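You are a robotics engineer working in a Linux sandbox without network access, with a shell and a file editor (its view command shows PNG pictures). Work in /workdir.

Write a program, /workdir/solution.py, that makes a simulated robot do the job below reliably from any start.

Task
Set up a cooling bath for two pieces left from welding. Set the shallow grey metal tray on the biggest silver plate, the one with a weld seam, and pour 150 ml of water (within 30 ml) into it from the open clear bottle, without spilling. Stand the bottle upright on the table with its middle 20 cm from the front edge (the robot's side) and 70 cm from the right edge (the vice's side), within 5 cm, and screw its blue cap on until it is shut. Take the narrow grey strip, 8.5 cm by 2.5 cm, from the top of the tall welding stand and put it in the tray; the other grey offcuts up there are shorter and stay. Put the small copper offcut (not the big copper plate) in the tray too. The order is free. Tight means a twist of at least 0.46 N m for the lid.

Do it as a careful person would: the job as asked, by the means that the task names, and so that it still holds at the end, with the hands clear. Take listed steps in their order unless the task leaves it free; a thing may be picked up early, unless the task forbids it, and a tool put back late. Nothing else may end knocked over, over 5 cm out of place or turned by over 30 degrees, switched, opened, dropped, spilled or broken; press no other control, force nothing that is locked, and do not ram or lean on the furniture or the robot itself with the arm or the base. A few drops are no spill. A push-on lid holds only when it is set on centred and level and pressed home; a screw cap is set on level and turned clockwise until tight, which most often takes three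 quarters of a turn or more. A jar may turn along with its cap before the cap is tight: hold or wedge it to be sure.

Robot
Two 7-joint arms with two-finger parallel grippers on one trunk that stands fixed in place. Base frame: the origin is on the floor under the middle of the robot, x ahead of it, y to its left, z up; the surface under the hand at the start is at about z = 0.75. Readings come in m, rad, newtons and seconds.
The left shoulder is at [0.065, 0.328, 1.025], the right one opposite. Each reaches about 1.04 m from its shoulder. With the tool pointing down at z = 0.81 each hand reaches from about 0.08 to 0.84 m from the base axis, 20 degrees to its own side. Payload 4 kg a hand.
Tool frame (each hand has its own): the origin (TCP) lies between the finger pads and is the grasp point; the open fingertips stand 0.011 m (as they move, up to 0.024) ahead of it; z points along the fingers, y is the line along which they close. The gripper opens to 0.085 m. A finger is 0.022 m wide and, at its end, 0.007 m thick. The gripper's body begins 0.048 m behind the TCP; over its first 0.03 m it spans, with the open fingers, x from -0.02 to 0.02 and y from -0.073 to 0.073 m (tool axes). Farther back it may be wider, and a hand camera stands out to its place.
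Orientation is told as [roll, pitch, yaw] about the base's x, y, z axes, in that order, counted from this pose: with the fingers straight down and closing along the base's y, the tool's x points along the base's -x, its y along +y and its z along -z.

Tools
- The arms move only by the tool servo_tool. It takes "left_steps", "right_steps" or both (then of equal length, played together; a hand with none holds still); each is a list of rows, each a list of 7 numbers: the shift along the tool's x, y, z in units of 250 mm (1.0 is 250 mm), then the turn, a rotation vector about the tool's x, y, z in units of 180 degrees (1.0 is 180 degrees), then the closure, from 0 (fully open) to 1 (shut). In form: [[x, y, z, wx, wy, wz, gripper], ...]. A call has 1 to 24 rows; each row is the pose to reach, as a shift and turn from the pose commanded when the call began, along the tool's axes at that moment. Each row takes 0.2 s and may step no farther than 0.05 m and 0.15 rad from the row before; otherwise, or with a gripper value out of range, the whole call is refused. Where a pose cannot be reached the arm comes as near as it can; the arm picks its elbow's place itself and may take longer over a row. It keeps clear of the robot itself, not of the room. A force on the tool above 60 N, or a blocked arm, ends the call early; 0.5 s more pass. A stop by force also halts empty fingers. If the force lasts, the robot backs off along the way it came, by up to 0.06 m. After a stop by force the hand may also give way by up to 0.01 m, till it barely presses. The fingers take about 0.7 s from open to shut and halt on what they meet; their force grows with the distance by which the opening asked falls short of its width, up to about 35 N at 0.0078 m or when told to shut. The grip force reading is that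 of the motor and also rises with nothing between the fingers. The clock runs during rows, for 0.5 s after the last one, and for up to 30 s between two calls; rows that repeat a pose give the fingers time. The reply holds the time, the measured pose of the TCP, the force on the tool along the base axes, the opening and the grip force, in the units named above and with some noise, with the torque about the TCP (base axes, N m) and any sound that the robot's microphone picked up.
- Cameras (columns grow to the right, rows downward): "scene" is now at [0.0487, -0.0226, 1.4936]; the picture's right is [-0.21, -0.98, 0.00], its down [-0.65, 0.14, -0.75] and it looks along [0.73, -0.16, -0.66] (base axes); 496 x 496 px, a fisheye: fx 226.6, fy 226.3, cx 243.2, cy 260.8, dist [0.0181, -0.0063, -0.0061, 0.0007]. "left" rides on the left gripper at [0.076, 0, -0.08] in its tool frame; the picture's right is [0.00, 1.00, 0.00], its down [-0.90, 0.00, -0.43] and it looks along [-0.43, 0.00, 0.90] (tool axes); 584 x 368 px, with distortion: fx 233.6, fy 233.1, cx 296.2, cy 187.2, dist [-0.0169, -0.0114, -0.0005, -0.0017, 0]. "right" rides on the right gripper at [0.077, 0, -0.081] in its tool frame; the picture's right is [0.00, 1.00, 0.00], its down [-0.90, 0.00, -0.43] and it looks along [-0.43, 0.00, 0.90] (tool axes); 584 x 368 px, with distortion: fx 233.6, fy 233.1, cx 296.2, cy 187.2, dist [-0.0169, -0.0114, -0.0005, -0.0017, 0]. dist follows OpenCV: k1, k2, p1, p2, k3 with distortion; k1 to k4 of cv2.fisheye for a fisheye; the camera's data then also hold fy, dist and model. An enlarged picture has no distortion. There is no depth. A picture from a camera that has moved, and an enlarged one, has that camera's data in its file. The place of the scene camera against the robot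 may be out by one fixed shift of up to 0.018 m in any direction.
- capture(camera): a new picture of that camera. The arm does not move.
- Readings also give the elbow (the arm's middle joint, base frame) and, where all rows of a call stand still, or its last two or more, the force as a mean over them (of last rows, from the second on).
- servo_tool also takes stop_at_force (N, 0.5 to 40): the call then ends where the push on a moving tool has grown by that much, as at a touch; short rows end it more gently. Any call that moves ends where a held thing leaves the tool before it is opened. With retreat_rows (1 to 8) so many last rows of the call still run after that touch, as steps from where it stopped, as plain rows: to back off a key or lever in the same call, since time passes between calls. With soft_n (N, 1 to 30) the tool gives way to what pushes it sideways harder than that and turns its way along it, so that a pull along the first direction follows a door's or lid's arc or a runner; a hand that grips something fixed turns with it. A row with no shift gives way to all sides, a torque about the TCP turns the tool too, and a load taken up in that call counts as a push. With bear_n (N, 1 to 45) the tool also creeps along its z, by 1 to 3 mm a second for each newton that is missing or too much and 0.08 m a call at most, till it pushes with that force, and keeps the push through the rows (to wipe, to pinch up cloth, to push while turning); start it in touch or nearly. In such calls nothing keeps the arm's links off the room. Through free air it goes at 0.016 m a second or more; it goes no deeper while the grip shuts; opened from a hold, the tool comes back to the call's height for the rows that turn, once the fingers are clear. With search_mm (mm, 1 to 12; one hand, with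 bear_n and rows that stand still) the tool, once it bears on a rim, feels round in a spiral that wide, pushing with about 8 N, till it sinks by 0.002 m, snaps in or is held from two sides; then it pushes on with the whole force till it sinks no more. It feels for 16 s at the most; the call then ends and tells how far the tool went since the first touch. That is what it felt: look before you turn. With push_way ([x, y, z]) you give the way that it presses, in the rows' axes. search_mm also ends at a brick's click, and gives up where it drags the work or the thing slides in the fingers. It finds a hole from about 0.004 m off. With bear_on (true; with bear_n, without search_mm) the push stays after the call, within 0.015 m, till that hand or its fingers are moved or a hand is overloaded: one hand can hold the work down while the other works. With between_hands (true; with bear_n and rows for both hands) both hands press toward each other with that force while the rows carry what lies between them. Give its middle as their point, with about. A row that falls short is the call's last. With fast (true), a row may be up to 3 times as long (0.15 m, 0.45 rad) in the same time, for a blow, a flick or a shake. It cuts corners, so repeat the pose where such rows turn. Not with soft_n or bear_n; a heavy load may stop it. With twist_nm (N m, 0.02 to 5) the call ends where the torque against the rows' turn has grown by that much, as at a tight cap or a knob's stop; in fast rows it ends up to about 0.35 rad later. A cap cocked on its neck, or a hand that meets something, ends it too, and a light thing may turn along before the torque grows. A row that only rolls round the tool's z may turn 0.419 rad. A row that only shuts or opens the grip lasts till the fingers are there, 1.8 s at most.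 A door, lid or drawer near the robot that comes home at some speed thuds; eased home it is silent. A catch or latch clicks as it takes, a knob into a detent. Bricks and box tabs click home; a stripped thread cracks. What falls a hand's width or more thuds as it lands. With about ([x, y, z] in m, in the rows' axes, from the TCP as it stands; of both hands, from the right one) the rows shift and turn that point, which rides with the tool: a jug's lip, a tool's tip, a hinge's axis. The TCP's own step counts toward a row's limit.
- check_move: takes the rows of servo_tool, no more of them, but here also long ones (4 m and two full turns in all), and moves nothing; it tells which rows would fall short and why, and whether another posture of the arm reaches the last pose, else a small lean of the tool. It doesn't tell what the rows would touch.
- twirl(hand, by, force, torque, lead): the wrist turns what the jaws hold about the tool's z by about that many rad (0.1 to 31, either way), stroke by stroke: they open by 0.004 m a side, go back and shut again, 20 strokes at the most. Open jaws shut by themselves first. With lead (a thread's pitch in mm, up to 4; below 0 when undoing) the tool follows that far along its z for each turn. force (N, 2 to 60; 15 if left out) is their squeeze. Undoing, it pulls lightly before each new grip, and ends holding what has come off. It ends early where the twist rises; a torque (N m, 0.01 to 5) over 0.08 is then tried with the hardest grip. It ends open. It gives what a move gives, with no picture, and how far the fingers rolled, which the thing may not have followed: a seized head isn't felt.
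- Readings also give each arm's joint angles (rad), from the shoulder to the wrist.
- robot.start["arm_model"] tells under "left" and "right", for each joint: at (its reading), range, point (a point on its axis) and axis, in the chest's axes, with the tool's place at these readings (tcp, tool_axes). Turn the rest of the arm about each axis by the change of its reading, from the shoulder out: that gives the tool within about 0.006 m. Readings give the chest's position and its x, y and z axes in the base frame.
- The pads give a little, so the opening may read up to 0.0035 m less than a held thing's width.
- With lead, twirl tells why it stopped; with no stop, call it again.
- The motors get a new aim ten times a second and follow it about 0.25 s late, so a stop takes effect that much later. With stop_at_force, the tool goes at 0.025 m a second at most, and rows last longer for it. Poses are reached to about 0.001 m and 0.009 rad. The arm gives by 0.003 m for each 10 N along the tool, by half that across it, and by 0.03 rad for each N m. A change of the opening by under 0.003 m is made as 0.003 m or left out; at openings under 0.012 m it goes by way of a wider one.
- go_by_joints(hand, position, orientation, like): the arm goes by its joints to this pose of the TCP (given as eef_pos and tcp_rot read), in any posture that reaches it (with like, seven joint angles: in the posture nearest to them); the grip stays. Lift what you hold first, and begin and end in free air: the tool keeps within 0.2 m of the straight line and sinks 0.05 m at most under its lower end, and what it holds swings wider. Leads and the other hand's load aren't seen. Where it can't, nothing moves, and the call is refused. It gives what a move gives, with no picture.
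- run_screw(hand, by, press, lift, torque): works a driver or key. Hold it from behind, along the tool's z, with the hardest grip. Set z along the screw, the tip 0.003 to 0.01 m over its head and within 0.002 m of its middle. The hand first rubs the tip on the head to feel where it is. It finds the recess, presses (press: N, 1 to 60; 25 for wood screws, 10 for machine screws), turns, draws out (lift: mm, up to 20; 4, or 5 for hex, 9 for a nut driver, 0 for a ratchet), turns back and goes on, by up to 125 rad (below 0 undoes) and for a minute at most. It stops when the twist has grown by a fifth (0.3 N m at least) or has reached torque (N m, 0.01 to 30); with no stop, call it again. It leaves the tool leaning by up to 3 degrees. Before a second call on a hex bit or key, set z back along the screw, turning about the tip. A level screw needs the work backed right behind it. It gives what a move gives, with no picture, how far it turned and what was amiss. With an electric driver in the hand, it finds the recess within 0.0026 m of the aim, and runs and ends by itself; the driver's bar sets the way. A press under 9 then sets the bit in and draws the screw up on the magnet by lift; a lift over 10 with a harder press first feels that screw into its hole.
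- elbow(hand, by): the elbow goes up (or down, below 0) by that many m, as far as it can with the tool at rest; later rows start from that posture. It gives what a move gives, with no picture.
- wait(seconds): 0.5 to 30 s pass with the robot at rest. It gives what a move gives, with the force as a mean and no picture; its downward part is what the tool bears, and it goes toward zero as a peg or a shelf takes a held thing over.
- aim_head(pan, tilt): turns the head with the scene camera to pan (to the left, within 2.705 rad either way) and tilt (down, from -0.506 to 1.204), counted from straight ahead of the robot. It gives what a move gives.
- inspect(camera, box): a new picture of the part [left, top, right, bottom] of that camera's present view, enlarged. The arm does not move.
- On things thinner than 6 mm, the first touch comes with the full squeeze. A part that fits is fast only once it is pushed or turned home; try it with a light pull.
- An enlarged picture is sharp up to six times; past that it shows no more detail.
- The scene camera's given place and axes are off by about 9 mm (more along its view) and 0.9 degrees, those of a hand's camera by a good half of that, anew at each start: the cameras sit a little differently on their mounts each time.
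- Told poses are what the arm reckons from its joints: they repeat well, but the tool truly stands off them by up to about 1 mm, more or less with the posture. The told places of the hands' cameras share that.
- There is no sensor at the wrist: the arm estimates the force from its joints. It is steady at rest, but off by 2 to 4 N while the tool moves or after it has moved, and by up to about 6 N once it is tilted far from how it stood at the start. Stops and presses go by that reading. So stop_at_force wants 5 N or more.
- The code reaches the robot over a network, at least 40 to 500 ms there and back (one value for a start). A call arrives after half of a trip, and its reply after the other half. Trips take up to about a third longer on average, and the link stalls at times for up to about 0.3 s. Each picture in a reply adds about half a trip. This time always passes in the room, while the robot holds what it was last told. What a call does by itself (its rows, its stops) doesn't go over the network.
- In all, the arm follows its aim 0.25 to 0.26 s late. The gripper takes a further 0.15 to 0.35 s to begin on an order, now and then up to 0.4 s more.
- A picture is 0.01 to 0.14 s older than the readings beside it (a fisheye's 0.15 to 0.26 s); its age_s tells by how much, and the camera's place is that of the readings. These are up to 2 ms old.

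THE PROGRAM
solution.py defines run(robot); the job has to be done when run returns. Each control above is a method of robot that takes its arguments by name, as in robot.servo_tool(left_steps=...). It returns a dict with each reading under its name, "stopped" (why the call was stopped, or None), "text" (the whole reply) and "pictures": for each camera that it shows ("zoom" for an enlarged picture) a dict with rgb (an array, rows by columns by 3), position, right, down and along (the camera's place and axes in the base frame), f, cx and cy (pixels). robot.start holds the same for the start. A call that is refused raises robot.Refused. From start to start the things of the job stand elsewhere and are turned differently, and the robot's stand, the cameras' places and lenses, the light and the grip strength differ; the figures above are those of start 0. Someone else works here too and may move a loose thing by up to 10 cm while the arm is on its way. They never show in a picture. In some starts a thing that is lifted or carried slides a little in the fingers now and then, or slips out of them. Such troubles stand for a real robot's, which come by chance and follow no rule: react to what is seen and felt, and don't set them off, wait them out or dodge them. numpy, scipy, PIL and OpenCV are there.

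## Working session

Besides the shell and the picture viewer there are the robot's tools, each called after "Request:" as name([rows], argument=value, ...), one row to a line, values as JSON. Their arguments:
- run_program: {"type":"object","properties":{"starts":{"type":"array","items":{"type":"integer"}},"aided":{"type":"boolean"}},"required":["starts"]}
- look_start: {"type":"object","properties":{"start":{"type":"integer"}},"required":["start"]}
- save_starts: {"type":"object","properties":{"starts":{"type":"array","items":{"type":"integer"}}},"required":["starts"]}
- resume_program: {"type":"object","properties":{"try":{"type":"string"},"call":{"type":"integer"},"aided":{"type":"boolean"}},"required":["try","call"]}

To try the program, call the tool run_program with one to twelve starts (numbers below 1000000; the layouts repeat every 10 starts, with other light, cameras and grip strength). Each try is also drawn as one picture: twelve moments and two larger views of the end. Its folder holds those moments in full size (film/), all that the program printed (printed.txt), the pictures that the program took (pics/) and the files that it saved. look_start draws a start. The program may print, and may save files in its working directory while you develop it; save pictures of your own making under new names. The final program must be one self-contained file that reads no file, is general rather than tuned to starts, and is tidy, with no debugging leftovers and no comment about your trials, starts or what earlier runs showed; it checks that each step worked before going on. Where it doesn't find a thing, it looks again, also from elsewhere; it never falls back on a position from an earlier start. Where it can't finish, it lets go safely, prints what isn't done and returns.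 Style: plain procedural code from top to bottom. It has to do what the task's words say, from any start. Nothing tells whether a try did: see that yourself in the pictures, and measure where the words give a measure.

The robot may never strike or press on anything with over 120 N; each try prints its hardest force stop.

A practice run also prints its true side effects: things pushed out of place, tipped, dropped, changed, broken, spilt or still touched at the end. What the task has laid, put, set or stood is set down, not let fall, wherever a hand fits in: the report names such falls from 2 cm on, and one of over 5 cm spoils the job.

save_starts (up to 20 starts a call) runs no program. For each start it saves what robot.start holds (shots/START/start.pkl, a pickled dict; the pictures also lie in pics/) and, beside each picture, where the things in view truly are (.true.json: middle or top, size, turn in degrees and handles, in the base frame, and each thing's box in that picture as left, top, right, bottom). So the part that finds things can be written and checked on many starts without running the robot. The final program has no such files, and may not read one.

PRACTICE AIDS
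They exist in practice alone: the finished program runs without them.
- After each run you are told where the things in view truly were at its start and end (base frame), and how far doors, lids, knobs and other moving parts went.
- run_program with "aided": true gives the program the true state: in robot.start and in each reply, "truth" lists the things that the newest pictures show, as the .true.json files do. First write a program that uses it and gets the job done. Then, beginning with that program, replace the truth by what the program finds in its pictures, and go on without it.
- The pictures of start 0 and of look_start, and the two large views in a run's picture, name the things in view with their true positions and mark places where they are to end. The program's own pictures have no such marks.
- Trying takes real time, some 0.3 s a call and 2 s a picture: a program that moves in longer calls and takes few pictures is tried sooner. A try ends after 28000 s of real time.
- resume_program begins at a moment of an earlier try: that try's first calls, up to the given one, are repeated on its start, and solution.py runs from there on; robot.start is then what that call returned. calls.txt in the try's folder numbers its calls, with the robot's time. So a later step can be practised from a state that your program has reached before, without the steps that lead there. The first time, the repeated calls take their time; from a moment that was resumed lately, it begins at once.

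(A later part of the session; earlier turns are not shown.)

```bash
cd /workdir && sed -n 470,930p src/e_steps.py
```

```text
        let_go('left', FULL_OPENING)
        raise RuntimeError('the bottle slipped out of the hand')
    pivot, axes = grip_frame()
    ring, fit = fit_round('ring', [look('left')], pivot + axes @ state['neck'], axes, (0.012, 0.004, 0.028))
    if fit > LEAST_FIT['ring'] and not state['capped']:
        ahead, aside, up = (ring - pivot) @ axes
        state['neck aside'].append(aside if abs(aside) < 0.0025 else 0.0)
        centred = np.median(state['neck aside'])
        state['neck'] = np.array([ahead if abs(aside - centred) < 0.001 else state['neck'][0], centred, up])
    (foot, axis), balls = held_bottle(), thing_balls('bottle', np.zeros(4))
    state['load']['left'] = in_tool_frame(np.c_[foot + np.outer(balls[:, 2], axis), balls[:, 3]], *pose('left'))


def has_slid():
    """Whether the bottle has moved between the fingers since they shut on it."""
    return bool(np.any(np.abs(state['neck'] - state['neck at first']) > [0.004, 1, 0.003]))


def shut_on_bottle(yaw, height):
    """Brings the open left fingers round the standing bottle at this height and shuts them. Tells whether they hold it."""
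    state['neck'] = state['neck at first'] = (RING_HEIGHT - height) * UP
    if glide('left', bottle_way(world['bottle'], yaw), step=0.004) or not 0.072 < set_grip('left', 0) < 0.083:
        set_grip('left', FULL_OPENING)
        return False
    take_hold('left', 'bottle')
    if height == POURING_GRIP:
        watch_bottle()
    state['neck at first'] = state['neck']
    return True


def close_in(way):
    """Moves the open left hand up to the bottle step by step. Tells whether the bottle stayed where it was."""
    for back, step in ((0.065, 0.02), (0.045, 0.008), (0.025, 0.004)):
        if glide('left', drawn_back(way, back), step=step) or moved_meanwhile('bottle'):
            return False
    return True


def take_bottle(height):
    """Grips the standing bottle from the side with the left hand, this high over its foot."""
    locate('bottle')
    park('right')
    let_go('left', FULL_OPENING)
    state['neck'] = state['neck at first'] = (RING_HEIGHT - height) * UP
    for _ in range(8):
        turn_level()
        moved_meanwhile('bottle')
        yaw = side_heading(world['bottle'])
        if yaw is None:
            break
        travel('left', raised(drawn_back(bottle_way(world['bottle'], yaw), 0.085), 0.07))
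        neck = world['bottle'][:3] + RING_HEIGHT * UP
        spot = find('bottle', [zoom('scene', neck, 0.15)], near=world['bottle'])
        if spot is None:
            spot = find('bottle', [look('left'), zoom('left', neck, 0.035)], near=world['bottle'])
        if spot is None:
            search('bottle')
        elif not note('bottle', spot):
            way = bottle_way(spot, yaw)
            if close_in(way) and shut_on_bottle(yaw, height):
                return
            glide('left', drawn_back(way, 0.085), step=0.01)
    raise RuntimeError('the bottle could not be gripped')


def move_bottle(place, yaw):
    """Carries the upright bottle to above the place, low over the table and in short legs, watching it in the hand."""
    for _ in range(30):
        lift_elbow('left', 0.02)
        here, goal = present_way('left'), raised(bottle_way(place, yaw), CARRY_GAP)
        if goal[2] - here[2] > 0.004:
            glide('left', np.r_[here[:2], goal[2], here[3], goal[4]], step=0.006, ease=2)
        elif np.linalg.norm((here - goal)[:3]) > 0.005 or abs(here[3] - yaw) > 2:
            ways = loaded_route('left', goal, [TABLE, goal[2] + 0.035], ('bottle', 'plate'))
            glide('left', *spaced([here, *ways], 0.012, 5.0)[:12], step=0.012, turn=5.0, ease=3)
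        else:
            return
        watch_bottle()
    raise RuntimeError('the bottle could not be carried')


def stand_bottle(place):
    """Stands the bottle that the left hand has at the place, and keeps hold of it."""
    yaw = side_heading(place)
    move_bottle(place, yaw)
    way = bottle_way(place, yaw)
    if touch_down('left', way) is None and touch_down('left', raised(way, -0.015)) is None:
        raise RuntimeError('the bottle did not come to stand')
    world['bottle'] = np.r_[held_bottle()[0][:2], TABLE, 0]


def see_bottle_stand():
    """Looks from the head at the bottle that has just been let go. Tells whether it stands about where it was put."""
    spot = find('bottle', [zoom('scene', world['bottle'][:3] + RING_HEIGHT * UP, 0.15)], near=world['bottle'])
    return spot is not None and not note('bottle', spot)


def grip_anew(height):
    """Lets the bottle that the left hand has just stood settle upright, and grips it again at this height."""
    let_go('left', FULL_OPENING)
    call('wait', seconds=1.0)
    if not see_bottle_stand() or not shut_on_bottle(present_way('left')[3], height):
        leave_bottle()
        take_bottle(height)


def leave_bottle():
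    let_go('left', FULL_OPENING)
    glide('left', drawn_back(present_way('left'), 0.075), step=0.008, ease=2)
    park('left')


def free_place(goal, room, from_cap=0.0):
    """The place nearest to the goal where the left hand can stand the bottle with this room round it, this far from the cap."""
    for place in sorted(level_sheet(goal, (0.16, 0.3), 0.01).reshape(-1, 3), key=lambda place: apart(place, goal)):
        if room_at(place, ('bottle',)) > BOTTLE_RADIUS + room and (not from_cap or apart(place, world['cap']) > from_cap):
            if side_heading(place) is not None:
                return place
    raise RuntimeError('there is no room for the bottle')


def make_room(plan, *arguments):
    """Stands the bottle at the roomiest place with which the function plan finds a way. Tells whether there is one."""
    stands = world.pop('bottle')
    places = [place for place in level_sheet(on_table(0.2, 0.85), (0.12, 0.3), 0.04).reshape(-1, 3) if room_at(place) > 0.07]
    tried, chosen = [stands], None
    for place in sorted(places, key=room_at, reverse=True) if plan(*arguments) else []:
        if chosen is None and min(apart(place, other) for other in tried) > 0.07 and side_heading(place) is not None:
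            tried.append(place)
            world['bottle'] = np.r_[place, 0]
            chosen = place if plan(*arguments) else None
    world['bottle'] = stands
    if chosen is not None:
        take_bottle(POURING_GRIP)
        stand_bottle(chosen)
        leave_bottle()
    return chosen is not None


# ---------------------------------------------------------------- pouring

def pouring_place(yaw, tilt):
    """The place under the grip at which the bottle, tipped to the hand's left, ends with its mouth over the tray."""
    reach = BOTTLE_HEIGHT - grip_height() + 0.02 + 0.04 * max(1 - tilt / 55, 0)
    return np.r_[(world['tray'][:3] - reach * heading(yaw + 90))[:2], TABLE]


def pouring_heading():
    """The left hand's heading for pouring, and None if there is no room."""
    best, best_merit = None, -np.inf
    for yaw in range(-130, -35, 5):
        ways = np.array([raised(bottle_way(pouring_place(yaw, tilt), yaw), CARRY_GAP) for tilt in (0, 20)])
        gap = clearance('left', ways[0], loaded_balls('left'), ('bottle', 'plate', 'arm'))[0]
        gap = min(gap, clearance('left', ways[1], loaded_balls('left'), ('bottle', 'plate', 'arm', 'tray'))[0])
        merit = min(gap, 0.03) - 0.0002 * abs(yaw + 80)
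        if gap > 0 and merit > best_merit:
            best, best_merit = float(yaw), merit
    return best


def tipped(yaw, tilt):
    """The left hand's position and axes that tip the bottle by this angle towards the tray."""
    way, angle = bottle_way(pouring_place(yaw, tilt), yaw), np.radians(tilt)
    height = max(CARRY_GAP + grip_height() * np.cos(angle) + BOTTLE_RADIUS * np.sin(angle), 0.11)
    return np.r_[way[:2], TABLE + height], Rotation.from_rotvec(-angle * heading(yaw)).as_matrix() @ tool_axes(way)


def tip_bottle(end, rate):
    """Tips the bottle from its present tilt to another by rate degrees a row, after easing onto the planned path."""
    yaw, axis = state['pouring heading'], held_bottle()[1]
    start = np.degrees(np.arctan2(axis @ heading(yaw + 90), axis[2]))
    (here, _), (planned, axes) = pose('left'), tipped(yaw, start)
    easing = np.linspace(here, planned, 1 + int(np.linalg.norm(planned - here) / 0.004))[1:]
    tilts = spaced([[0, 0, 0, start, 0], [0, 0, 0, end, 0]], 1, rate, ease=2)[:, 3]
    stopped = follow('left', [(position, axes) for position in easing] + [tipped(yaw, tilt) for tilt in tilts])
    if stopped:
        raise RuntimeError('tipping the bottle was stopped: ' + stopped)


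def bring_bottle_to_tray():
    """Holds the bottle upright beside the tray, with a new grip if it has slid in the old one."""
    if state['held']['left'] != 'bottle':
        take_bottle(POURING_GRIP)
    regripped = False
    for _ in range(6):
        yaw = state['pouring heading'] = pouring_heading()
        if yaw is None or not tray_on_plate():
            break
        move_bottle(pouring_place(yaw, 0), yaw)
        if has_slid() and not regripped:
            stand_bottle(free_place(pouring_place(yaw, 0), 0.015))
            grip_anew(POURING_GRIP)
            regripped = True
        elif not moved_meanwhile('tray'):
            return
    raise RuntimeError('there is no way to pour into the tray on the plate')


def read_level():
    """The water's height in the held bottle, or None: the one line on its far wall that stays level at several small tilts."""
    levels, lines = np.arange(0.03, 0.128, 0.0004), []
    for tilt in (0, 15, 30, 22, 8, 27):
        tip_bottle(tilt, 2.5)
        call('wait', seconds=2.0)
        watch_bottle()
        foot, axis = held_bottle()
        view = zoom('left', foot + 0.08 * axis + BOTTLE_BORE * heading(state['pouring heading']), 0.055)
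        line = ndimage.maximum_filter1d(water_line(view, foot, axis, levels), 7)
        lines.append(np.log(ndimage.gaussian_filter1d(line, 2) + 0.001))
        score = np.exp(np.mean(lines[-3:], axis=0))
        if len(lines) >= 3 and score.max() > 0.42:
            return levels[score.argmax()]
    return None


def water_level():
    """Brings the bottle to the tray and reads its level, anew if the bottle has slid meanwhile."""
    for tries in range(4):
        bring_bottle_to_tray()
        level = read_level()
        if level is not None and (tries >= 2 or not has_slid()):
            return level
        tip_bottle(0, 3.0)
    raise RuntimeError('the water in the bottle is not to be seen')


def pour():
    """Pours into the tray in stages, and reads from the level in the bottle how much has gone."""
    if not tray_on_plate():
        raise RuntimeError('the tray is not on the plate')
    kept = LEVEL_KEPT
    tilt = level = None
    for _ in range(6):
        before, level = level, water_level()
        full = state.setdefault('full level', level)
        poured = (full - level) * ML_PER_METRE
        if poured > WATER_ML - 16:
            tip_bottle(0, 3.0)
            return
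        if tilt is not None:
            shown = level + (tilt - 90) * LEVEL_PER_DEGREE
            kept = shown - LEVEL_DRAINED if before - level > 0.003 else max(shown, kept + 0.003)
        aim = WATER_ML - 45 * (poured < 60)
        tilt = 90 + (kept - (full - aim / ML_PER_METRE)) / LEVEL_PER_DEGREE
        if not 75 < tilt < 100:
            break
        tip_bottle(60, 3.0)
        watch_bottle()
        tip_bottle(tilt, 0.6)
        call('wait', seconds=7.0)
        tip_bottle(0, 3.0)
    raise RuntimeError('too little water came out')


# ---------------------------------------------------------------- the cap

def cap_way(spot, yaw):
    return pinch_way(spot[:3] + 0.003 * UP, yaw, 0, SIZE['cap'][0])


def cap_heading():
    """The right hand's best heading for pinching the cap, or None."""
    best, best_merit = None, -np.inf
    for yaw in range(-120, 166, 15):
        gap = approach_gap('right', cap_way(world['cap'], yaw), 0.055, ('cap', 'plate'))
        merit = min(gap, 0.025) - 0.0001 * abs(yaw - 30)
        if gap > 0 and merit > best_merit:
            best, best_merit = float(yaw), merit
    return best


def locate_neck():
    """The middle of the ring on the standing bottle, from two opposite sides, which also shows the hand camera's error."""
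    ring, found = world['bottle'][:3] + RING_HEIGHT * UP, []
    for yaw in (140.0, -40.0):
        travel('right', viewpoint(cap_way(ring - SIZE['cap'][2] / 2 * UP, yaw)))
        view = zoom('right', ring, 0.045)
        place, fit = fit_round('ring', [view], ring)
        if fit < LEAST_FIT['ring']:
            raise RuntimeError("the bottle's neck is not to be seen")
        found.append(place)
    state['mount fix']['right'][:3] -= (found[1] - found[0]) / 2 @ view['axes']
    return np.mean(found, axis=0)


def stand_for_capping(from_cap):
    """Stands the bottle as near to its place as leaves room at the cap, holds it low and returns its ring's middle."""
    if state['held']['left'] != 'bottle':
        take_bottle(POURING_GRIP)
    elif grip_height() < POURING_GRIP - 0.01:
        park('right')
        grip_anew(POURING_GRIP)
    stand_bottle(free_place(on_table(*BOTTLE_FROM_CORNER), 0.015, from_cap))
    grip_anew(CAPPING_GRIP)
    return locate_neck()


def fetch_cap(yaw):
    """Pinches the cap with the right hand and lifts it. Tells whether the hand has it."""
    width = SIZE['cap'][0]
    set_grip('right', 0.055)
    travel('right', viewpoint(cap_way(world['cap'], yaw)), ignore=('cap',))
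    if not look_closely('right', 'cap'):
        return False
    way = cap_way(world['cap'], yaw)
    glide('right', raised(way, 0.025))
    if glide('right', way, step=0.005, stop_at_force=8) or not width - 0.003 < set_grip('right', 0) < width + 0.002:
        withdraw('right', 0.055)
        return False
    take_hold('right', 'cap')
    glide('right', raised(way, 0.03), step=0.01, ease=2)
    return True


def seat_cap(ring):
    """Sets the cap that the right hand holds on the neck and starts it on the thread. Tells whether it got there."""
    width, way = SIZE['cap'][0], cap_way(np.r_[ring[:2], TABLE + CAP_SEAT], -10.0)
    if not carry('right', raised(way, 0.04), [way[2] + 0.04], width, ('cap',)):
        return False
    glide('right', raised(way, 0.022), step=0.008)
    above = touch_down('right', way)
    if not still_holds('right', width):
        return False
    if above is not None and above > 0.003:
        call('servo_tool', right_steps=[[0, 0, 0, 0, 0, 0, 1.0]] * 2, bear_n=8, search_mm=5)
        if pose('right')[0][2] > way[2] + 0.003:
            set_grip('right', width + 0.012)
            glide('right', way, step=0.004, stop_at_force=8)
            set_grip('right', 0)
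    call('servo_tool', right_steps=[[0, 0, 0, 0, 0, 0, 1.0]] * 4, bear_n=6)
    call('servo_tool', right_steps=[[0, 0, 0, 0, 0, 0.04 * row, 1.0] for row in range(1, 7)], bear_n=6, twist_nm=CAP_TORQUE)
    return still_holds('right', width)


def tighten_cap():
    """Turns the seated cap. Tells whether it ran down the thread and then became tight; if not, takes it off again."""
    rolled = 0.0
    for _ in range(2):
        reply = call('twirl', hand='right', by=10, force=25, torque=CAP_TORQUE, lead=3)
        rolled += reply['fingers rolled']
        if reply['stopped']:
            break
    if 'torque' in (reply['stopped'] or '') and rolled > 1.5:
        return True
    if 0 < rolled < 10:
        call('twirl', hand='right', by=-rolled - 3, force=25, lead=-3)
    set_grip('right', 0)
    glide('right', raised(present_way('right'), 0.04), step=0.005, stop_at_force=15)
    return False


def screw_cap_on():
    """Screws the cap on with the right hand while the left hand holds the standing bottle."""
    if state['capped']:
        return
    locate('cap')
    moved_meanwhile('cap')
    from_cap = 0.115
    ring = stand_for_capping(from_cap)
    for _ in range(10):
        if state['held']['right'] is None:
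            yaw = cap_heading()
            if yaw is None:
                from_cap += 0.03
                ring = stand_for_capping(from_cap)
                continue
            if not fetch_cap(yaw):
                continue
        if seat_cap(ring) and tighten_cap():
            state['capped'] = True
            del world['cap']
            withdraw('right', 0.06)
            park('right')
            return
        if not still_holds('right', SIZE['cap'][0]):
            find_dropped('right', 'cap')
    raise RuntimeError('it could not be set on the neck')


def place_bottle():
    """Leaves the bottle standing at its place."""
    goal = on_table(*BOTTLE_FROM_CORNER)
    for _ in range(3):
        locate('bottle')
        if apart(world['bottle'], goal) > 0.025:
            if state['held']['left'] != 'bottle':
                take_bottle(POURING_GRIP)
            stand_bottle(free_place(goal, 0.006))
        if state['held']['left']:
            leave_bottle()
        if not see_bottle_stand():
            search('bottle')
        if apart(world['bottle'], goal) < 0.045:
            return
    raise RuntimeError('there is no room at its place')


# ---------------------------------------------------------------- the job

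def set_down_anywhere(hand):
    """Sets what the hand holds down on whatever is below it; the bottle goes upright to the nearest free place."""
    name = state['held'][hand]
    if name == 'bottle':
        if abs(pose(hand)[1][2, 1]) > 0.05:
            tip_bottle(0, 3.0)
        if held_bottle()[0][2] > TABLE + 0.005:
            stand_bottle(free_place(np.r_[pose(hand)[0][:2], TABLE], 0.01))
        leave_bottle()
    else:
        here = present_way(hand)
        glide(hand, np.r_[here[:2], TABLE, here[3:]], step=0.005, stop_at_force=7)
        withdraw(hand, opening(hand) + 0.012)
        world.pop(name, None)


def let_go_safely():
    """Empties both hands and takes them clear, as far as that can be done."""
    for hand in ('right', 'left') if 'table' in world else ():
        try:
            if state['held'][hand]:
                set_down_anywhere(hand)
            park(hand)
        except Exception as trouble:
            print('The %s hand could not be taken clear: %s.' % (hand, trouble))


def work_through(*steps):
    """Goes through the steps, which skip what is done already, up to three times. Prints what stays undone."""
    for _ in range(3):
        undone = []
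        for aim, step, *arguments in steps:
            try:
                step(*arguments)
            except Exception as trouble:
                undone.append('Not done: %s (%s).' % (aim, trouble))
                let_go_safely()
        if not undone:
            return True
    print('\n'.join(undone))
    return False


def run(robot):
    world.clear()
    state.clear()
    state.update({'robot': robot, 'now': dict(robot.start), 'closure': {hand: 0.0 for hand in HANDS},
                  'held': {hand: None for hand in HANDS}, 'load': {hand: np.zeros((0, 4)) for hand in HANDS},
                  'plain view': {}, 'mount fix': {camera: np.zeros(6) for camera in (*HANDS, 'scene')},
                  'neck aside': [], 'capped': False, 'tried': set()})
    if not work_through(('finding the table, the bottle, the tray and the plate, and so the whole job', survey)):
        return
    tray_step = ('setting the tray on the welded plate', move_tray)
    work_through(('putting the strip in the tray', fetch_piece, 'strip'),
                 ('putting the copper offcut in the tray', fetch_piece, 'copper'), tray_step)
    work_through(tray_step, ('pouring the water', pour))
    work_through(('screwing the cap on', screw_cap_on), ('standing the bottle at its place', place_bottle))
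```

```bash
cd /workdir && cat src/c_camera.py src/d_find.py
```

```text
# ---------------------------------------------------------------- pictures

def as_view(camera, picture):
    """A picture with its camera's data and with the balls that may hide things in it."""
    view = {key: picture[key] for key in ('rgb', 'f', 'cx', 'cy', 'fy', 'dist', 'model') if key in picture}
    axes = np.column_stack([picture['right'], picture['down'], picture['along']])
    view.update(camera=camera, position=np.array(picture['position']), axes=Rotation.from_matrix(axes).as_matrix(),
                robot=np.vstack([robot_balls(hand) for hand in HANDS]))
    if 'dist' in view:
        state['plain view'][camera] = (view, pose(camera) if camera in HANDS else None)
    return view


def look(camera):
    return as_view(camera, call('capture', camera=camera)['pictures'][camera])


def zoom(camera, point, radius):
    """An enlarged view of what lies within radius of the point."""
    view, then = state['plain view'][camera]
    if camera in HANDS:
        position, axes = pose(camera)
        turn = axes @ then[1].T
        view = dict(view, position=position + turn @ (view['position'] - then[0]), axes=turn @ view['axes'])
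    size = np.array(view['rgb'].shape[1::-1])
    rim = project(view, point[:3] + radius * np.vstack([np.eye(3), -np.eye(3)]))
    low, high = np.clip(rim.min(0), 0, size), np.clip(rim.max(0), 0, size)
    half = size / 2 * np.clip(((high - low) / size).max(), 1 / 6, 1)
    middle = np.clip((low + high) / 2, half, size - half)
    box = [int(round(v)) for v in (*(middle - half), *(middle + half))]
    return as_view(camera, call('inspect', camera=camera, box=box)['pictures']['zoom'])


def true_camera(view, fix=None):
    """The camera's place and axes with the correction for its mount."""
    fix = state['mount fix'][view['camera']] if fix is None else fix
    return view['position'] + view['axes'] @ fix[:3], view['axes'] @ Rotation.from_rotvec(fix[3:]).as_matrix()


def through_lens(view, x, y):
    """Where directions (x, y, 1) in the camera's axes land in the picture."""
    if view.get('model') == 'fisheye':
        k, r = view['dist'], np.hypot(x, y) + 1e-12
        t = np.arctan(r)
        scale = t * (1 + k[0] * t ** 2 + k[1] * t ** 4 + k[2] * t ** 6 + k[3] * t ** 8) / r
        x, y = x * scale, y * scale
    elif 'dist' in view:
        k, r2 = view['dist'], np.minimum(x * x + y * y, 3.0)
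        scale = 1 + k[0] * r2 + k[1] * r2 ** 2 + k[4] * r2 ** 3
        x, y = (x * scale + 2 * k[2] * x * y + k[3] * (r2 + 2 * x * x),
                y * scale + 2 * k[3] * x * y + k[2] * (r2 + 2 * y * y))
    return np.stack([view['f'] * x + view['cx'], view.get('fy', view['f']) * y + view['cy']], -1)


def project(view, points, fix=None):
    position, axes = true_camera(view, fix)
    local = (points - position) @ axes
    depth = np.maximum(local[..., 2], 0.05 * np.linalg.norm(local, axis=-1))
    return through_lens(view, local[..., 0] / depth, local[..., 1] / depth)


def onto_level(view, pixels, z):
    """The points at height z that the pixels show."""
    xy = (pixels - [view['cx'], view['cy']]) / view['f']
    for _ in range(25):
        xy = xy + (pixels - through_lens(view, xy[..., 0], xy[..., 1])) / view['f']
    position, axes = true_camera(view)
    rays = np.concatenate([xy, np.ones_like(xy[..., :1])], -1) @ axes.T
    return position + rays * (z - position[2]) / np.minimum(rays[..., 2:], -1e-6)


def sample(view, points):
    """The colours that a sheet of points has in the view, and which of them lie in the picture."""
    pixels = project(view, points).astype(np.float32)
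    image = view['rgb'].astype(np.float32)
    shrink = np.median(np.linalg.norm(np.diff(pixels[::8], axis=1), axis=-1))
    if shrink > 1.3:
        image = cv2.GaussianBlur(image, (0, 0), min(0.4 * shrink, 4.0))
    inside = np.all((pixels > 2) & (pixels < np.array(image.shape[1::-1]) - 3), axis=-1)
    return cv2.remap(image, pixels, None, cv2.INTER_CUBIC, borderMode=cv2.BORDER_REPLICATE), inside


def hidden(view, points, balls):
    """Which of the points lie behind one of the balls."""
    position = true_camera(view)[0]
    rays = points - position
    length = np.linalg.norm(rays, axis=-1, keepdims=True)
    offsets = balls[:, :3] - position
    keep = np.linalg.norm(offsets, axis=1) > balls[:, 3] + 0.015
    offsets, radii = offsets[keep], balls[keep, 3]
    along = (rays / length) @ offsets.T
    miss = np.sum(offsets ** 2, axis=1) - along ** 2
    return np.any((miss < radii ** 2) & (along > 0) & (along < length), axis=-1)


def level_sheet(middle, half, step, yaw=0.0):
    """A level grid of points round the middle; columns run along the heading yaw."""
    u, v = (np.arange(-round(h / step), round(h / step) + 1) * step for h in half)
    return middle[:3] + u[None, :, None] * heading(yaw) + v[:, None, None] * heading(yaw + 90)


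def from_above(view, sheet, covers=()):
    """The view's colours on a level sheet, and where neither the robot nor the balls of the covers hide it."""
    image, inside = sample(view, sheet)
    covered = hidden(view, sheet[::4, ::4], np.vstack([view['robot'], *covers])).astype(np.uint8)
    covered = cv2.resize(cv2.dilate(covered, np.ones((2, 2), np.uint8)), inside.shape[::-1])
    return image, inside & (covered == 0)


# ---------------------------------------------------------------- the table and the cameras

def blurred(image, sigma):
    return cv2.GaussianBlur(image, (0, 0), sigma)


def brightness(image):
    return np.log(np.maximum(image.mean(-1), 0) + 8)


def peaks(score, spacing, least):
    """Rows and columns of the local maxima that reach the least score, best first."""
    found = np.argwhere((score == ndimage.maximum_filter(score, spacing)) & (score >= least))
    return found[np.argsort(-score[tuple(found.T)])]


def holes_in(view):
    """The pixels at which the view shows the table's dark round holes."""
    sheet = level_sheet(np.array([0.52, -0.2, TABLE]), (0.4, 0.84), 0.002)
    image, free = from_above(view, sheet)
    grey = blurred(brightness(image), 1.0)
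    rim = np.zeros((17, 17), np.uint8)
    cv2.circle(rim, (8, 8), 7, 1)
    depth = cv2.erode(grey, rim) - blurred(grey, 1.5)
    rays = sheet - view['position']
    detail = view['f'] * -rays[..., 2] / np.sum(rays ** 2, axis=-1)
    usable = cv2.erode((free & (detail > 280)).astype(np.uint8), np.ones((19, 19), np.uint8), borderValue=0)
    middles = []
    for row, column in peaks(depth * usable, 15, 0.3):
        patch = np.s_[row - 7:row + 8, column - 7:column + 8]
        dark = np.clip(np.median(grey[patch]) - grey[patch] - 0.15, 0, 0.3)
        if 20 < dark.sum() / 0.3 < 110:
            middles.append(np.average(sheet[patch], axis=(0, 1), weights=dark))
    return project(view, np.reshape(middles, (-1, 3)))


def grid_phase(points, yaw):
    """Where a square grid of holes with this heading lies among the points, and how well it fits them."""
    waves = np.exp(2j * np.pi / HOLE_PITCH * points @ np.array([heading(yaw), heading(yaw + 90)]).T).mean(0)
    return np.angle(waves) * HOLE_PITCH / (2 * np.pi), np.abs(waves).sum()


def holes_at(cells, grid):
    """The holes at these cells of a grid that is given as [offset, offset, pitch, pitch, yaw]."""
    return TABLE * UP + (cells * grid[2:4] + grid[:2]) @ np.array([heading(grid[4]), heading(grid[4] + 90)])


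def match_holes(view, pixels, grid, rough):
    """The grid's cells that the pixels show, and those pixels. A rough match allows for a shifted camera."""
    found = onto_level(view, pixels, TABLE)
    along = found @ np.array([heading(grid[4]), heading(grid[4] + 90)]).T - grid[:2]
    if rough and len(found):
        along -= wrap(grid_phase(found, grid[4])[0] - grid[:2], HOLE_PITCH)
    cells = np.round(along / grid[2:4])
    good = np.linalg.norm(along - cells * grid[2:4], axis=1) < (0.018 if rough else 0.004)
    return cells[good], pixels[good]


def calibrate(views):
    """Corrects the cameras' mounts until all views agree on the grid of holes. Returns the holes and their heading."""
    pixels = [holes_in(view) for view in views]
    by_hands = np.vstack([onto_level(view, seen, TABLE) for view, seen in zip(views, pixels) if view['camera'] in HANDS])
    if len(by_hands) < 40:
        raise RuntimeError('the table is not to be seen')
    yaw = max(np.arange(-15, 15, 0.25), key=lambda angle: grid_phase(by_hands, angle)[1])
    spread = np.repeat([0.005, 0.008, 0.005, 0.008, 0.015, 0.015], 3)

    def misfit(unknowns):
        state['mount fix'].update(zip((*HANDS, 'scene'), unknowns[:18].reshape(3, 6)))
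        errors = [(project(view, holes_at(cells, unknowns[18:])) - seen).ravel() * 500 / view['f']
                  for view, (cells, seen) in zip(views, matches)]
        return np.concatenate([*errors, 0.7 * unknowns[:18] / spread])

    unknowns = np.r_[np.zeros(18), grid_phase(by_hands, yaw)[0], HOLE_PITCH, HOLE_PITCH, yaw]
    for rough in (True, False):
        matches = [match_holes(view, seen, unknowns[18:], rough) for view, seen in zip(views, pixels)]
        unknowns = least_squares(misfit, unknowns, loss='soft_l1', x_scale=np.r_[spread, 0.005, 0.005, 0.001, 0.001, 0.5]).x
    return holes_at(np.vstack([cells for cells, _ in matches]), unknowns[18:]), unknowns[22]


def table_corner(holes, yaw):
    """The spot of the table's front right corner, half a pitch beyond its first row and column of holes."""
    corner = np.array([0.0, 0.0, TABLE])
    for direction in (heading(yaw), heading(yaw + 90)):
        lines, counts = np.unique(np.round(holes @ direction, 4), return_counts=True)
        corner += (lines[counts >= 3].min() - HOLE_PITCH / 2) * direction
    return np.r_[corner, yaw]


# ---------------------------------------------------------------- finding flat things

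def redness(image):
    return (image[..., 0] - image[..., 2]) / (np.maximum(image.sum(-1), 0) + 30)


def slopes_on(view, sheet, step, covers):
    """The view's gradients of brightness and redness on a sheet, together under 1 in length, and its free pixels."""
    image, free = from_above(view, sheet, covers)
    middle = sheet[sheet.shape[0] // 2, sheet.shape[1] // 2]
    sigma = max(0.8, 0.5 * np.linalg.norm(middle - view['position']) / view['f'] / step)
    layers = [blurred(layer, sigma) for layer in (brightness(image), 4 * redness(image))]
    slopes = np.dstack([np.gradient(layer, axis=axis) for axis in (1, 0) for layer in layers]) * sigma
    return slopes / np.sqrt(np.sum(slopes ** 2, axis=-1, keepdims=True) + 0.02 ** 2), free


def edge_field(name, view, sheet, step):
    """Two gradients along x, the same two along y, and where they count.

    A tray's wall shows as a dark band between its rim and its foot. Its field holds the gradient
    of that band, paired with the direction away from the camera, which tells the gradient's sign.
    """
    covers = [thing_balls(other, world[other]) for other in ('bottle', 'tray')[:1 + (name == 'plate')] if other in world]
    if name == 'tray':
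        away = sheet - true_camera(view)[0]
        away = away[..., :2] / -away[..., 2:]
        (rim, free), (foot, _) = (slopes_on(view, sheet - drop * UP, step, covers) for drop in (0.003, SIZE['tray'][2] + 0.004))
        slopes = (rim - foot) / 2
        slopes[..., 1::2] = away
    else:
        slopes, free = slopes_on(view, sheet, step, covers)
    return np.dstack([slopes * free[..., None], free]).astype(np.float32)


def side_strengths(name, fields, turn, shape, lengths):
    """How well each pixel of the turned fields lies amid a straight edge: one along the rows, one along the columns."""
    cos, sin = np.float32(turn[:, 0])
    sums, weights = np.zeros((2, 2, *shape), np.float32)
    for field in fields:
        field = cv2.warpAffine(field, turn, shape[::-1], flags=cv2.INTER_LINEAR | cv2.WARP_INVERSE_MAP)
        by_x, by_y, free = field[..., :2], field[..., 2:4], field[..., 4]
        for side, (across, box) in enumerate(((cos * by_y - sin * by_x, (lengths[0], 1)), (cos * by_x + sin * by_y, (1, lengths[1])))):
            if name == 'tray':
                facing = np.clip(across[..., 1] / 0.2, -1, 1)
                sums[side] += np.maximum(cv2.blur(across[..., 0] * facing, box), 0)
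                weights[side] += cv2.blur(np.abs(facing), box)
                continue
            mean = cv2.blur(across, box)
            if name == 'rim':
                sums[side] += np.maximum(np.roll(mean[..., 0], 1, side) - np.roll(mean[..., 0], -1, side), 0) / 2 + 0.15 * cv2.blur(free, box)
            else:
                sums[side] += np.hypot(mean[..., 0], mean[..., 1])
            weights[side] += cv2.blur(free, box)
    return (sums + 0.03) / (weights + 0.1)


def match_outline(name, views, middle, reach, step, yaws):
    """The spots within reach of the middle at which the thing's outline fits the views, as rows [spot, score], best first."""
    length, width, height = SIZE[name]
    sheet = level_sheet(middle[:3] + height * UP, np.array(reach) + np.hypot(length, width) / 2, step)
    fields = [field for field in (edge_field(name, view, sheet, step) for view in views) if field[..., 4].mean() > 0.1]
    found = [np.r_[middle[:4], 0]]
    for yaw in yaws:
        axes = np.array([heading(yaw)[:2], heading(yaw + 90)[:2]])
        size = 2 * np.ceil((np.abs(axes) @ reach + np.array([length, width]) / 2) / step + 1).astype(int) + 1
        turn = np.c_[axes.T, (np.array(sheet.shape[1::-1]) - 1) / 2 - axes.T @ (size - 1) / 2]
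        lengths = [int(0.45 * side / step) * 2 + 1 for side in (length, width)]
        score = np.ones(size[::-1], np.float32)
        for strength, shift in zip(side_strengths(name, fields, turn, tuple(size[::-1]), lengths),
                                   ([0, width / 2 / step], [length / 2 / step, 0])):
            for sign in (-1, 1):
                score *= cv2.warpAffine(strength, np.c_[np.eye(2), sign * np.array(shift)], tuple(size))
        for row, column in peaks(score, 9, 0.2 ** 4)[:12]:
            offset = (np.array([column, row]) - (size - 1) / 2) * step @ axes
            if np.all(np.abs(offset) <= reach):
                found.append(np.r_[middle[:2] + offset, middle[2], yaw, score[row, column] ** 0.25])
    return np.array(sorted(found, key=lambda row: -row[4]))


def lies_over(place, name, margin=0.0):
    """Whether the place is over a flat thing, at least the margin inside its outline."""
    offset, (length, width, _) = place[:3] - world[name][:3], SIZE[name]
    return bool(abs(offset @ heading(world[name][3])) < length / 2 - margin
                and abs(offset @ heading(world[name][3] + 90)) < width / 2 - margin)


def on_stand(spot):
    return bool(spot[2] > TABLE + 0.1)


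def over_part(place, part):
    """Whether the place is over one of the parts of the table that the hands keep out of."""
    offset, (fronts, sides, _) = place[:3] - on_table(0, 0), KEEP_OUT[part]
    yaw = world['table'][3]
    return bool(offset @ heading(yaw) > fronts[0] + 0.012 and sides[0] < offset @ heading(yaw + 90) < sides[1])


def level_under(name, place):
    """The height of what a thing at this place lies on."""
    level = TABLE
    for below, rise in (('plate', SIZE['plate'][2]), ('tray', TRAY_WALL)):
        if below in world and name not in (below, 'plate') and lies_over(place, below):
            level = max(level, world[below][2] + rise)
    return level


def tint(name, views, spot):
    """How much redder a thing's middle is than each view as a whole."""
    sheet = level_sheet(spot[:3] + SIZE[name][2] * UP, np.array(SIZE[name][:2]) * 0.35, 0.002, spot[3])
    seen = [(from_above(view, sheet), view['rgb'][::8, ::8].astype(float)) for view in views]
    return np.median(np.concatenate([redness(image[free]) - np.median(redness(whole)) for (image, free), whole in seen] + [[0]]))


def could_be(name, views, spot):
    """Tells the pieces from their like: copper by its colour, a fallen strip by not having lain there before."""
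    if name == 'strip' and not on_stand(spot):
        before = match_outline(name, state['first views'], spot, (0.006, 0.006), 0.0015, spot[3] + np.array([-4, 0, 4]))
        if before[0, 4] > 0.44:
            return False
    return name not in PIECES or (tint(name, views, spot) > 0.074) == (name == 'copper')


def find_flat(name, views, middle, reach):
    """Spots for the tray, the plate or a piece within reach of the middle, and how well they fit.

    The tray's walls look somewhat like the strip, which has to show more clearly there.
    """
    step, turn = (0.0015, 4) if name in PIECES else (0.003, 3)
    rows = match_outline(name, views, middle, reach, step, np.arange(0, 180, turn))
    if on_stand(middle):
        rows = rows[[over_part(row, 'stand') for row in rows]]
    elif name == 'strip':
        rows = rows[[not (over_part(row, 'tools') or over_part(row, 'back')) for row in rows]]
    options = []
    for _ in range(14):
        if len(rows) == 0 or len(options) == 4:
            break
        spot, rough = rows[0, :4], rows[0, 4]
        rows = rows[[apart(row, spot) > 0.015 for row in rows]]
        spot[2] = middle[2] if on_stand(middle) else level_under(name, spot)
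        fine = match_outline('rim' if name == 'tray' else name, views, spot, (3 * step, 3 * step), step / 3,
                             spot[3] + np.linspace(-turn, turn, 9))[0]
        amid_walls = name == 'strip' and 'tray' in world and not on_stand(spot) and lies_over(spot, 'tray', -0.01)
        if could_be(name, views, fine[:4]):
            options.append((fine[:4], (rough + fine[4]) / 2 - 0.1 * amid_walls))
    return options


# ---------------------------------------------------------------- finding round blue things

def blueness(image, view):
    return (image[..., 2] - image[..., 0]) / np.float32(3 * np.median(view['rgb'][::8, ::8]) + 30)


def silhouette(view, name, middle, axes):
    """Points on the outline that the cap or the ring has in the view, and the outward directions there in the picture."""
    circle, (width, _, height) = np.array([heading(yaw) for yaw in range(0, 360, 4)]), SIZE[name]
    points = middle + np.vstack([circle * (width / 2 - inward) + side * UP * (height / 2 - BEVEL[name] + inward)
                                 for side in (-1, 1) for inward in (0, BEVEL[name])]) @ axes.T
    outward = circle[::2, :2]
    return points[np.argmax(outward @ project(view, points).T, axis=1)], outward


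def fit_round(name, views, middle, axes=np.eye(3), reach=(0.0075, 0.0075, 0.0)):
    """Shifts the cap or the ring along its axes until its outline fits the views. Returns its middle and how well it fits."""
    for step in (0.001, 0.00025):
        spans = [np.arange(-round(far / step), round(far / step) + 1) * step for far in reach]
        shifts = np.stack(np.meshgrid(*spans), -1).reshape(-1, 3) @ axes.T
        total, count = np.zeros(len(shifts)), 15
        for view in views:
            points, outward = silhouette(view, name, middle, axes)
            pixels = project(view, points + shifts[:, None])
            inside = np.all((pixels > 0) & (pixels < view['rgb'].shape[1::-1]), axis=-1)
            covers = view['robot'][np.linalg.norm(view['robot'][:, :3] - middle, axis=1) > 0.045]
            keep = inside.any(0) & ~hidden(view, points, covers)
            if keep.sum() < 12:
                continue
            ray = middle - view['position']
            scale = view['f'] / np.linalg.norm(ray)
            hollow = name == 'ring' and abs(ray @ axes[:, 2]) > 0.5 * np.linalg.norm(ray)
            gap = max(1.0, 0.8 * step * scale)
            image = blurred(view['rgb'].astype(np.float32), 0.6 * gap)
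            inner, outer, hole = (cv2.remap(image, (pixels + out * outward).astype(np.float32), None, cv2.INTER_LINEAR,
                                            borderMode=cv2.BORDER_REPLICATE) for out in (-gap, gap, -gap - 0.007 * scale))
            blue = blueness(inner, view)
            if hollow:
                contrast = 2 * (blue - np.maximum(blueness(outer, view), blueness(hole, view)))
            else:
                step_in_light = np.abs(brightness(inner) - brightness(outer))
                contrast = blue - blueness(outer, view) + np.clip(1.5 * blue, 0, 0.15) * step_in_light
            total += np.sum(np.tanh(contrast / 0.1) * inside * keep, axis=1)
            count += keep.sum()
        middle, reach = middle + shifts[np.argmax(total)], np.minimum(reach, 0.0015)
    return middle, total.max() / count


def find_round(name, views, middle, reach):
    """Spots for the cap, or for the bottle by the blue ring round its neck or by its cap, and how well they fit."""
    part = 'ring' if name == 'bottle' and not state['capped'] else 'cap'
    rise = RING_HEIGHT if part == 'ring' else SIZE['cap'][2] / 2 + CAP_SHUT * (name == 'bottle')
    sheet = level_sheet(middle[:3] + rise * UP, np.array(reach) + 0.03, 0.002)
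    distance = np.linalg.norm(level_sheet(np.zeros(3), (0.036, 0.036), 0.002), axis=-1)
    blue, plain = (distance < 0.014, np.abs(distance - 0.032) < 0.003) if part == 'cap' else (
        np.abs(distance - 0.017) < 0.0015, (distance < 0.01) | (np.abs(distance - 0.025) < 0.002))
    kernel = (blue / blue.sum() - plain / plain.sum()).astype(np.float32)
    total, weight = np.zeros(sheet.shape[:2]), 0.2
    for view in views:
        image, free = from_above(view, sheet)
        rays = view['position'] - sheet
        free = (cv2.blur(free.astype(np.float32), (19, 19)) > 0.6) & (rays[..., 2] > 0.35 * np.linalg.norm(rays, axis=-1))
        total, weight = total + cv2.filter2D(blueness(image, view), -1, kernel) * free, weight + free
    options = []
    for place in [middle, *(sheet[row, column] for row, column in peaks(total / weight, 15, 0.02)[:4])]:
        place = np.r_[place[:2], rise + (level_under(name, place) if name == 'cap' else TABLE)]
        place, fit = fit_round(part, views, place)
        options.append((np.r_[place - rise * UP, 0.0], fit))
    return options


def find(name, views, near=None):
    """A thing's spot on the near half of the table, or within a hand's width of the spot near. None if it is not seen."""
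    middle, reach = (np.r_[on_table(0.27, 0.8), 0], (0.27, 0.52)) if near is None else (near, (0.125, 0.125))
    options = (find_round if name in ('cap', 'bottle') else find_flat)(name, views, middle, reach)
    spot, fit = max(options, key=lambda option: option[1], default=(None, 0))
    return spot if fit > LEAST_FIT[name] else None


def find_again(name, views, spot):
    """A piece's spot if its outline shows, however faintly, just where it was last seen. Otherwise None."""
    best = match_outline(name, views, spot, (0.0045, 0.0045), 0.0005, spot[3] + np.linspace(-4, 4, 9))[0]
    return best[:4] if best[4] > LEAST_FIT['seen again'] else None


# ---------------------------------------------------------------- the water in the bottle

def water_line(view, foot, axis, levels):
    """How much the bottle's far wall shows one thin, unbroken and about level line at each of the levels."""
    bearing = np.degrees(np.arctan2(*(foot + 0.1 * axis - view['position'])[1::-1]))
    out = np.array([heading(bearing + angle) for angle in range(-40, 41)])
    out *= BOTTLE_BORE / np.sqrt(1 - (out @ axis) ** 2)[:, None]
    image, inside = sample(view, foot + levels[:, None, None] * axis + out)
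    ridge = np.abs(ndimage.gaussian_filter(brightness(image), (1.5, 2.0), order=(2, 0))) * inside
    ridge = ndimage.uniform_filter1d(ridge, 5, axis=0)
    ridge /= ridge + 4 * np.median(ridge[inside])
    rows, columns = np.indices(ridge.shape)
    slanted = [ndimage.map_coordinates(ridge, [rows + slope * (columns - 40), columns], order=1)
               for slope in np.linspace(-0.25, 0.25, 21)]
    return np.percentile(slanted, 30, axis=2).max(0)
```

```bash
cd /workdir && cat dev/test_drop.py dev/test_place.py dev/shim.py dev/ev.sh; ls runs/028_start76; cat runs/028_start76/printed.txt | head; grep -n ">>\|free way" runs/028_start76/log.txt | head -120
```

```text
_follow = follow
DROP = {}
def follow(hand, poses, **options):
    if state['held'][hand] == 'strip' and not DROP.get('done') and len(poses) > 15:
        k = DROP['rng'].integers(3, 7); DROP['done'] = True
        builtins.print('drop at row', k, 'of', len(poses), np.round(poses[k][0] - on_table(0, 0), 2))
        _follow(hand, poses[:k - 1]) if k > 2 else None
        state['closure'][hand] = 0.62
        _follow(hand, poses[k - 1:k + 3]); set_grip(hand, 0)
        return 'dropped'
    return _follow(hand, poses, **options)
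_fetch = fetch_piece
def fetch_piece(name):
    if name == 'copper' and in_tray('strip'): raise SystemExit
    _fetch(name); builtins.print('fetched', np.round(LOG['truth']['strip']['centre'], 3), state['now']['clock'])
_run2 = run
def run(robot):
    DROP.clear(); DROP['rng'] = np.random.default_rng(int(robot.start['pictures']['scene']['rgb'].sum()))
    try: _run2(robot)
    except SystemExit: pass
def pour(): raise SystemExit
traced('drag_out')


_lay = lay_in_tray
PLACE = {}
traced('drag_out'); traced('drag_move', True)
def lay_in_tray(hand, name):
    if PLACE.get('done'): return _lay(hand, name)
    PLACE['done'] = True; r = PLACE['rng']; grip = present_way(hand); was = world[name].copy()
    glide(hand, raised(grip, 0.05), step=0.01, ease=2)
    hover = raised(drop_way(hand, name, grip)[0], 0.039)
    glide(hand, *way_off_stand(hand, hover), step=0.03, turn=6.0, ease=3)
    if not still_holds(hand, 0.026): return False
    for _ in range(3000):
        x, y, yaw = r.uniform(.27, .49), r.uniform(1.12, 1.25), r.uniform(-20, 110)
        bed = np.r_[on_table(x, y), yaw]; turn = Rotation.from_euler('z', yaw - grip[3], degrees=True)
        way = np.r_[bed[:3] + turn.apply(grip[:3] - was[:3]) + 0.006 * UP, yaw, grip[4]]
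        out = raised(drawn_back(way, 0.13), 0.035); ways = spaced([out, raised(way, 0.035), way], .01, 10)
        balls = np.vstack([hand_balls(0.036), state['load'][hand]])
        if clearance(hand, ways, balls, ('stand', 'strip')).min() < 0.006 or clearance(hand, out, balls, ('strip',))[0] < 0.01: continue
        world[name] = bed
        if not piece_grips(name, 0): break
    else: builtins.print('no place'); world[name] = was; return False
    builtins.print('placed at %.2f %.2f %d' % (x, y, yaw)); world[name] = was
    if carry(hand, out, [out[2], OVER_ALL], 0.026, (*PIECES, 'plate')):
        glide(hand, raised(way, 0.035), way, step=0.01); set_grip(hand, 0.036); glide(hand, raised(way, 0.035), out, step=0.01)
    return False
_fetch = fetch_piece
def fetch_piece(name):
    if name == 'copper' and in_tray('strip'): raise SystemExit
    _fetch(name); builtins.print('fetched', name, np.round(LOG['truth'][name]['centre'], 3), state['now']['clock'])
_run2 = run
def run(robot):
    PLACE.clear(); PLACE['rng'] = np.random.default_rng(int(robot.start['pictures']['scene']['rgb'].sum()))
    try: _run2(robot)
    except SystemExit: pass
def pour(): raise SystemExit


# ======== development only
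import pickle, builtins, traceback, time
OUT = open('log.txt', 'w')
def print(*a): builtins.print(*a, file=OUT, flush=True)
TRUE = {'sample tray': 'tray', 'welded sample plate': 'plate', 'water bottle': 'bottle', 'run-off strip': 'strip', 'copper offcut': 'copper', 'lid': 'cap', 'welding table': 'table'}
LOG = {'truth': {}, 'views': [], 'finds': [], 'water': []}
def spot_of(t):
    n = TRUE[t['name']]; yaw = t['yaw'] + (90 if t['size'][1] > t['size'][0] else 0)
    if n == 'table': return np.array([t['centre'][0] - 1.493 / 2, t['centre'][1] - 1.547 / 2, 0.75, 0.0])
    return np.array([*t['centre'][:2], t['centre'][2] - t['size'][2] / 2, yaw], float)
def note_truth(reply):
    for t in reply.get('truth', []):
        if t['name'] in TRUE:
            n = TRUE[t['name']]; old = LOG['truth'].get(n)
            if old and (np.abs(np.array(old['centre']) - t['centre']).max() > 0.002 or abs(old['tilt'] - t['tilt']) > 1): print('   truth', state.get('now', {}).get('clock'), n, t['centre'], t['yaw'], t['tilt'])
            LOG['truth'][n] = t
_call = call
def call(tool, **a):
    r = _call(tool, **a); note_truth(r); LOG['n'] = LOG.get('n', 0) + 1
    if 'clock' in r and tool not in ('capture', 'inspect'):
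        h = a.get('hand') or ('left' if 'left_steps' in a or tool == 'wait' else 'right')
        ex = [l for l in r['text'].split('\n') if not l.startswith(('left', 'right', 'chest', 'head', 'clock', 'stopped'))]
        print(LOG['n'], r['clock'], tool[:5], h[0], len(a.get(h + '_steps', [])), np.round(present_way(h), 4).tolist()[:3], np.round(present_way(h)[3:], 1), 'w', r[h + '_grip_width'], 'Fz', r[h + '_force'][2], 'q', np.round(r[h + '_joint angles'], 1).tolist(), 'ez', r[h + '_elbow'][2], (r['stopped'] or '')[:75], ex or '')
    return r
_as_view = as_view
def as_view(camera, picture):
    v = _as_view(camera, picture); v['truth'] = dict(LOG['truth']); v['id'] = len(LOG['views']); v['call'] = LOG.get('n', 0)
    v['tool'] = {h: pose(h) for h in HANDS}; v['width'] = {h: opening(h) for h in HANDS}
    LOG['views'].append(v); return v
def traced(name, result=False):
    f = globals()[name]
    def g(*a, **k):
        print('>>', name, [x for x in a if isinstance(x, (str, int, float))])
        r = f(*a, **k)
        if result: print('<<', name, np.round(r, 4) if isinstance(r, (float, np.ndarray)) else r)
        return r
    globals()[name] = g
for _n in ('survey', 'search', 'search_stand', 'search_table', 'fetch_piece', 'move_tray', 'set_tray_down', 'make_room', 'take_bottle', 'stand_bottle', 'grip_anew', 'pour', 'tip_bottle', 'screw_cap_on', 'place_bottle', 'leave_bottle', 'find_dropped', 'unfold', 'set_down_anywhere'):
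    if _n in globals(): traced(_n)
for _n in ('lay_in_tray', 'water_level', 'locate_neck', 'fetch_cap', 'seat_cap', 'tighten_cap', 'touch_down', 'table_corner'):
    if _n in globals(): traced(_n, True)
_find = find
def find(name, views, near=None):
    t0 = time.process_time()
    LOG['finds'].append(dict(name=name, views=[v['id'] for v in views], near=None if near is None else near.copy(), world={k: v.copy() for k, v in world.items()},
                             fix={k: v.copy() for k, v in state['mount fix'].items()}, capped=state['capped'], call=LOG.get('n', 0)))
    spot = _find(name, views, near); LOG['finds'][-1]['spot'] = None if spot is None else spot.copy()
    t = LOG['truth'].get(name); err = ''
    if t and spot is not None:
        s = spot_of(t); err = 'err mm %s yaw %.1f' % (np.round((spot[:3] - s[:3]) * 1000, 1), 0 if name in ('cap', 'bottle') else wrap(spot[3] - s[3], 180))
    print('   find#%d' % (len(LOG['finds']) - 1), name, [(v['camera'][0], v['id']) for v in views][-4:], None if spot is None else np.round(spot, 4).tolist(), err, 'cpu %.1f' % (time.process_time() - t0))
    return spot
_watch = watch_bottle
def watch_bottle():
    _watch(); foot, axis = held_bottle(); t = LOG['truth'].get('bottle')
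    print('   neck', np.round(state['neck'] * 1000, 1), 'middle', np.round(foot + 0.109 * axis, 4), 'tilt %.1f' % np.degrees(np.arccos(min(axis[2], 1))), t and ('true', t['centre'], t['tilt']))
_water_line = water_line
def water_line(view, foot, axis, levels):
    r = _water_line(view, foot, axis, levels); LOG['water'].append(dict(view=view['id'], foot=foot, axis=axis, fix=state['mount fix']['left'].copy()))
    print('   line', view['id'], np.round(levels[r.argmax()], 4), np.round(r.max(), 2)); return r
_safely = let_go_safely
def let_go_safely():
    print('!! TROUBLE', traceback.format_exc()); builtins.print('TROUBLE', traceback.format_exc().strip().split('\n')[-1]); _safely()
_run = run
def run(robot):
    note_truth(robot.start)
    try: _run(robot)
    except Exception as e:
        print(traceback.format_exc()); builtins.print('CRASH', repr(e))
    finally:
        print('END', {k: np.round(v, 4).tolist() for k, v in world.items()})
        for v in LOG['views']: v['rgb'] = cv2.imencode('.png', v['rgb'])[1]
        LOG['fix'] = state['mount fix']
        pickle.dump(LOG, open('log.pkl', 'wb'))
#!/bin/sh
# condensed log: $1 folder, $2 first line pattern, $3 lines
grep -n -A$3 -m1 "$2" $1/log.txt | sed -e 's/ q \[[^]]*\]//' -e 's/^[0-9]*[-:]//' -e 's/ ez [0-9.]*//' -e 's/stopped in row \([0-9]*\) ([a-z ]*)/STOP\1/' -e 's/the force on the tool changed.*/force/' | cut -c1-130
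calls.txt
film
film.png
log.pkl
log.txt
pics
printed.txt
solution.py
drop at row 5 of 21 [0.36 1.1  0.46]
TROUBLE RuntimeError: the right hand has no free way
fetched [0.274 0.366 0.751] 211.4
TROUBLE RuntimeError: the right hand has no free way
fetched [0.274 0.366 0.751] 263.5
TROUBLE RuntimeError: the right hand has no free way
fetched [0.274 0.366 0.751] 272.7
1:>> survey []
2:>> unfold ['left']
6:>> unfold ['right']
19:>> table_corner [np.float64(0.0586149067026012)]
26:>> fetch_piece ['strip']
27:>> search ['strip']
28:>> search_stand []
39:>> touch_down ['left']
44:>> lay_in_tray ['left', 'strip']
55:>> find_dropped ['left', 'strip']
57:>> search ['strip']
59:>> search_table ['strip']
66:>> make_room ['strip', 0]
67:>> drag_out ['strip']
72:>> touch_down ['left']
78:>> search ['strip']
80:>> unfold ['left']
84:>> search_table ['strip']
104:    raise RuntimeError('the %s hand has no free way' % hand)
105:RuntimeError: the right hand has no free way
107:>> fetch_piece ['copper']
115:>> touch_down ['left']
120:>> lay_in_tray ['left', 'copper']
126:>> find_dropped ['left', 'copper']
128:>> search ['copper']
130:>> search_table ['copper']
134:>> move_tray []
146:>> set_tray_down ['right', 180]
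159:>> touch_down ['right']
169:>> fetch_piece ['strip']
170:>> search ['strip']
171:>> search_table ['strip']
191:    raise RuntimeError('the %s hand has no free way' % hand)
192:RuntimeError: the right hand has no free way
194:>> fetch_piece ['copper']
195:>> move_tray []
196:>> fetch_piece ['strip']
197:>> search ['strip']
198:>> search_table ['strip']
218:    raise RuntimeError('the %s hand has no free way' % hand)
219:RuntimeError: the right hand has no free way
221:>> fetch_piece ['copper']
222:>> move_tray []
223:Not done: putting the strip in the tray (the right hand has no free way).
224:>> move_tray []
```

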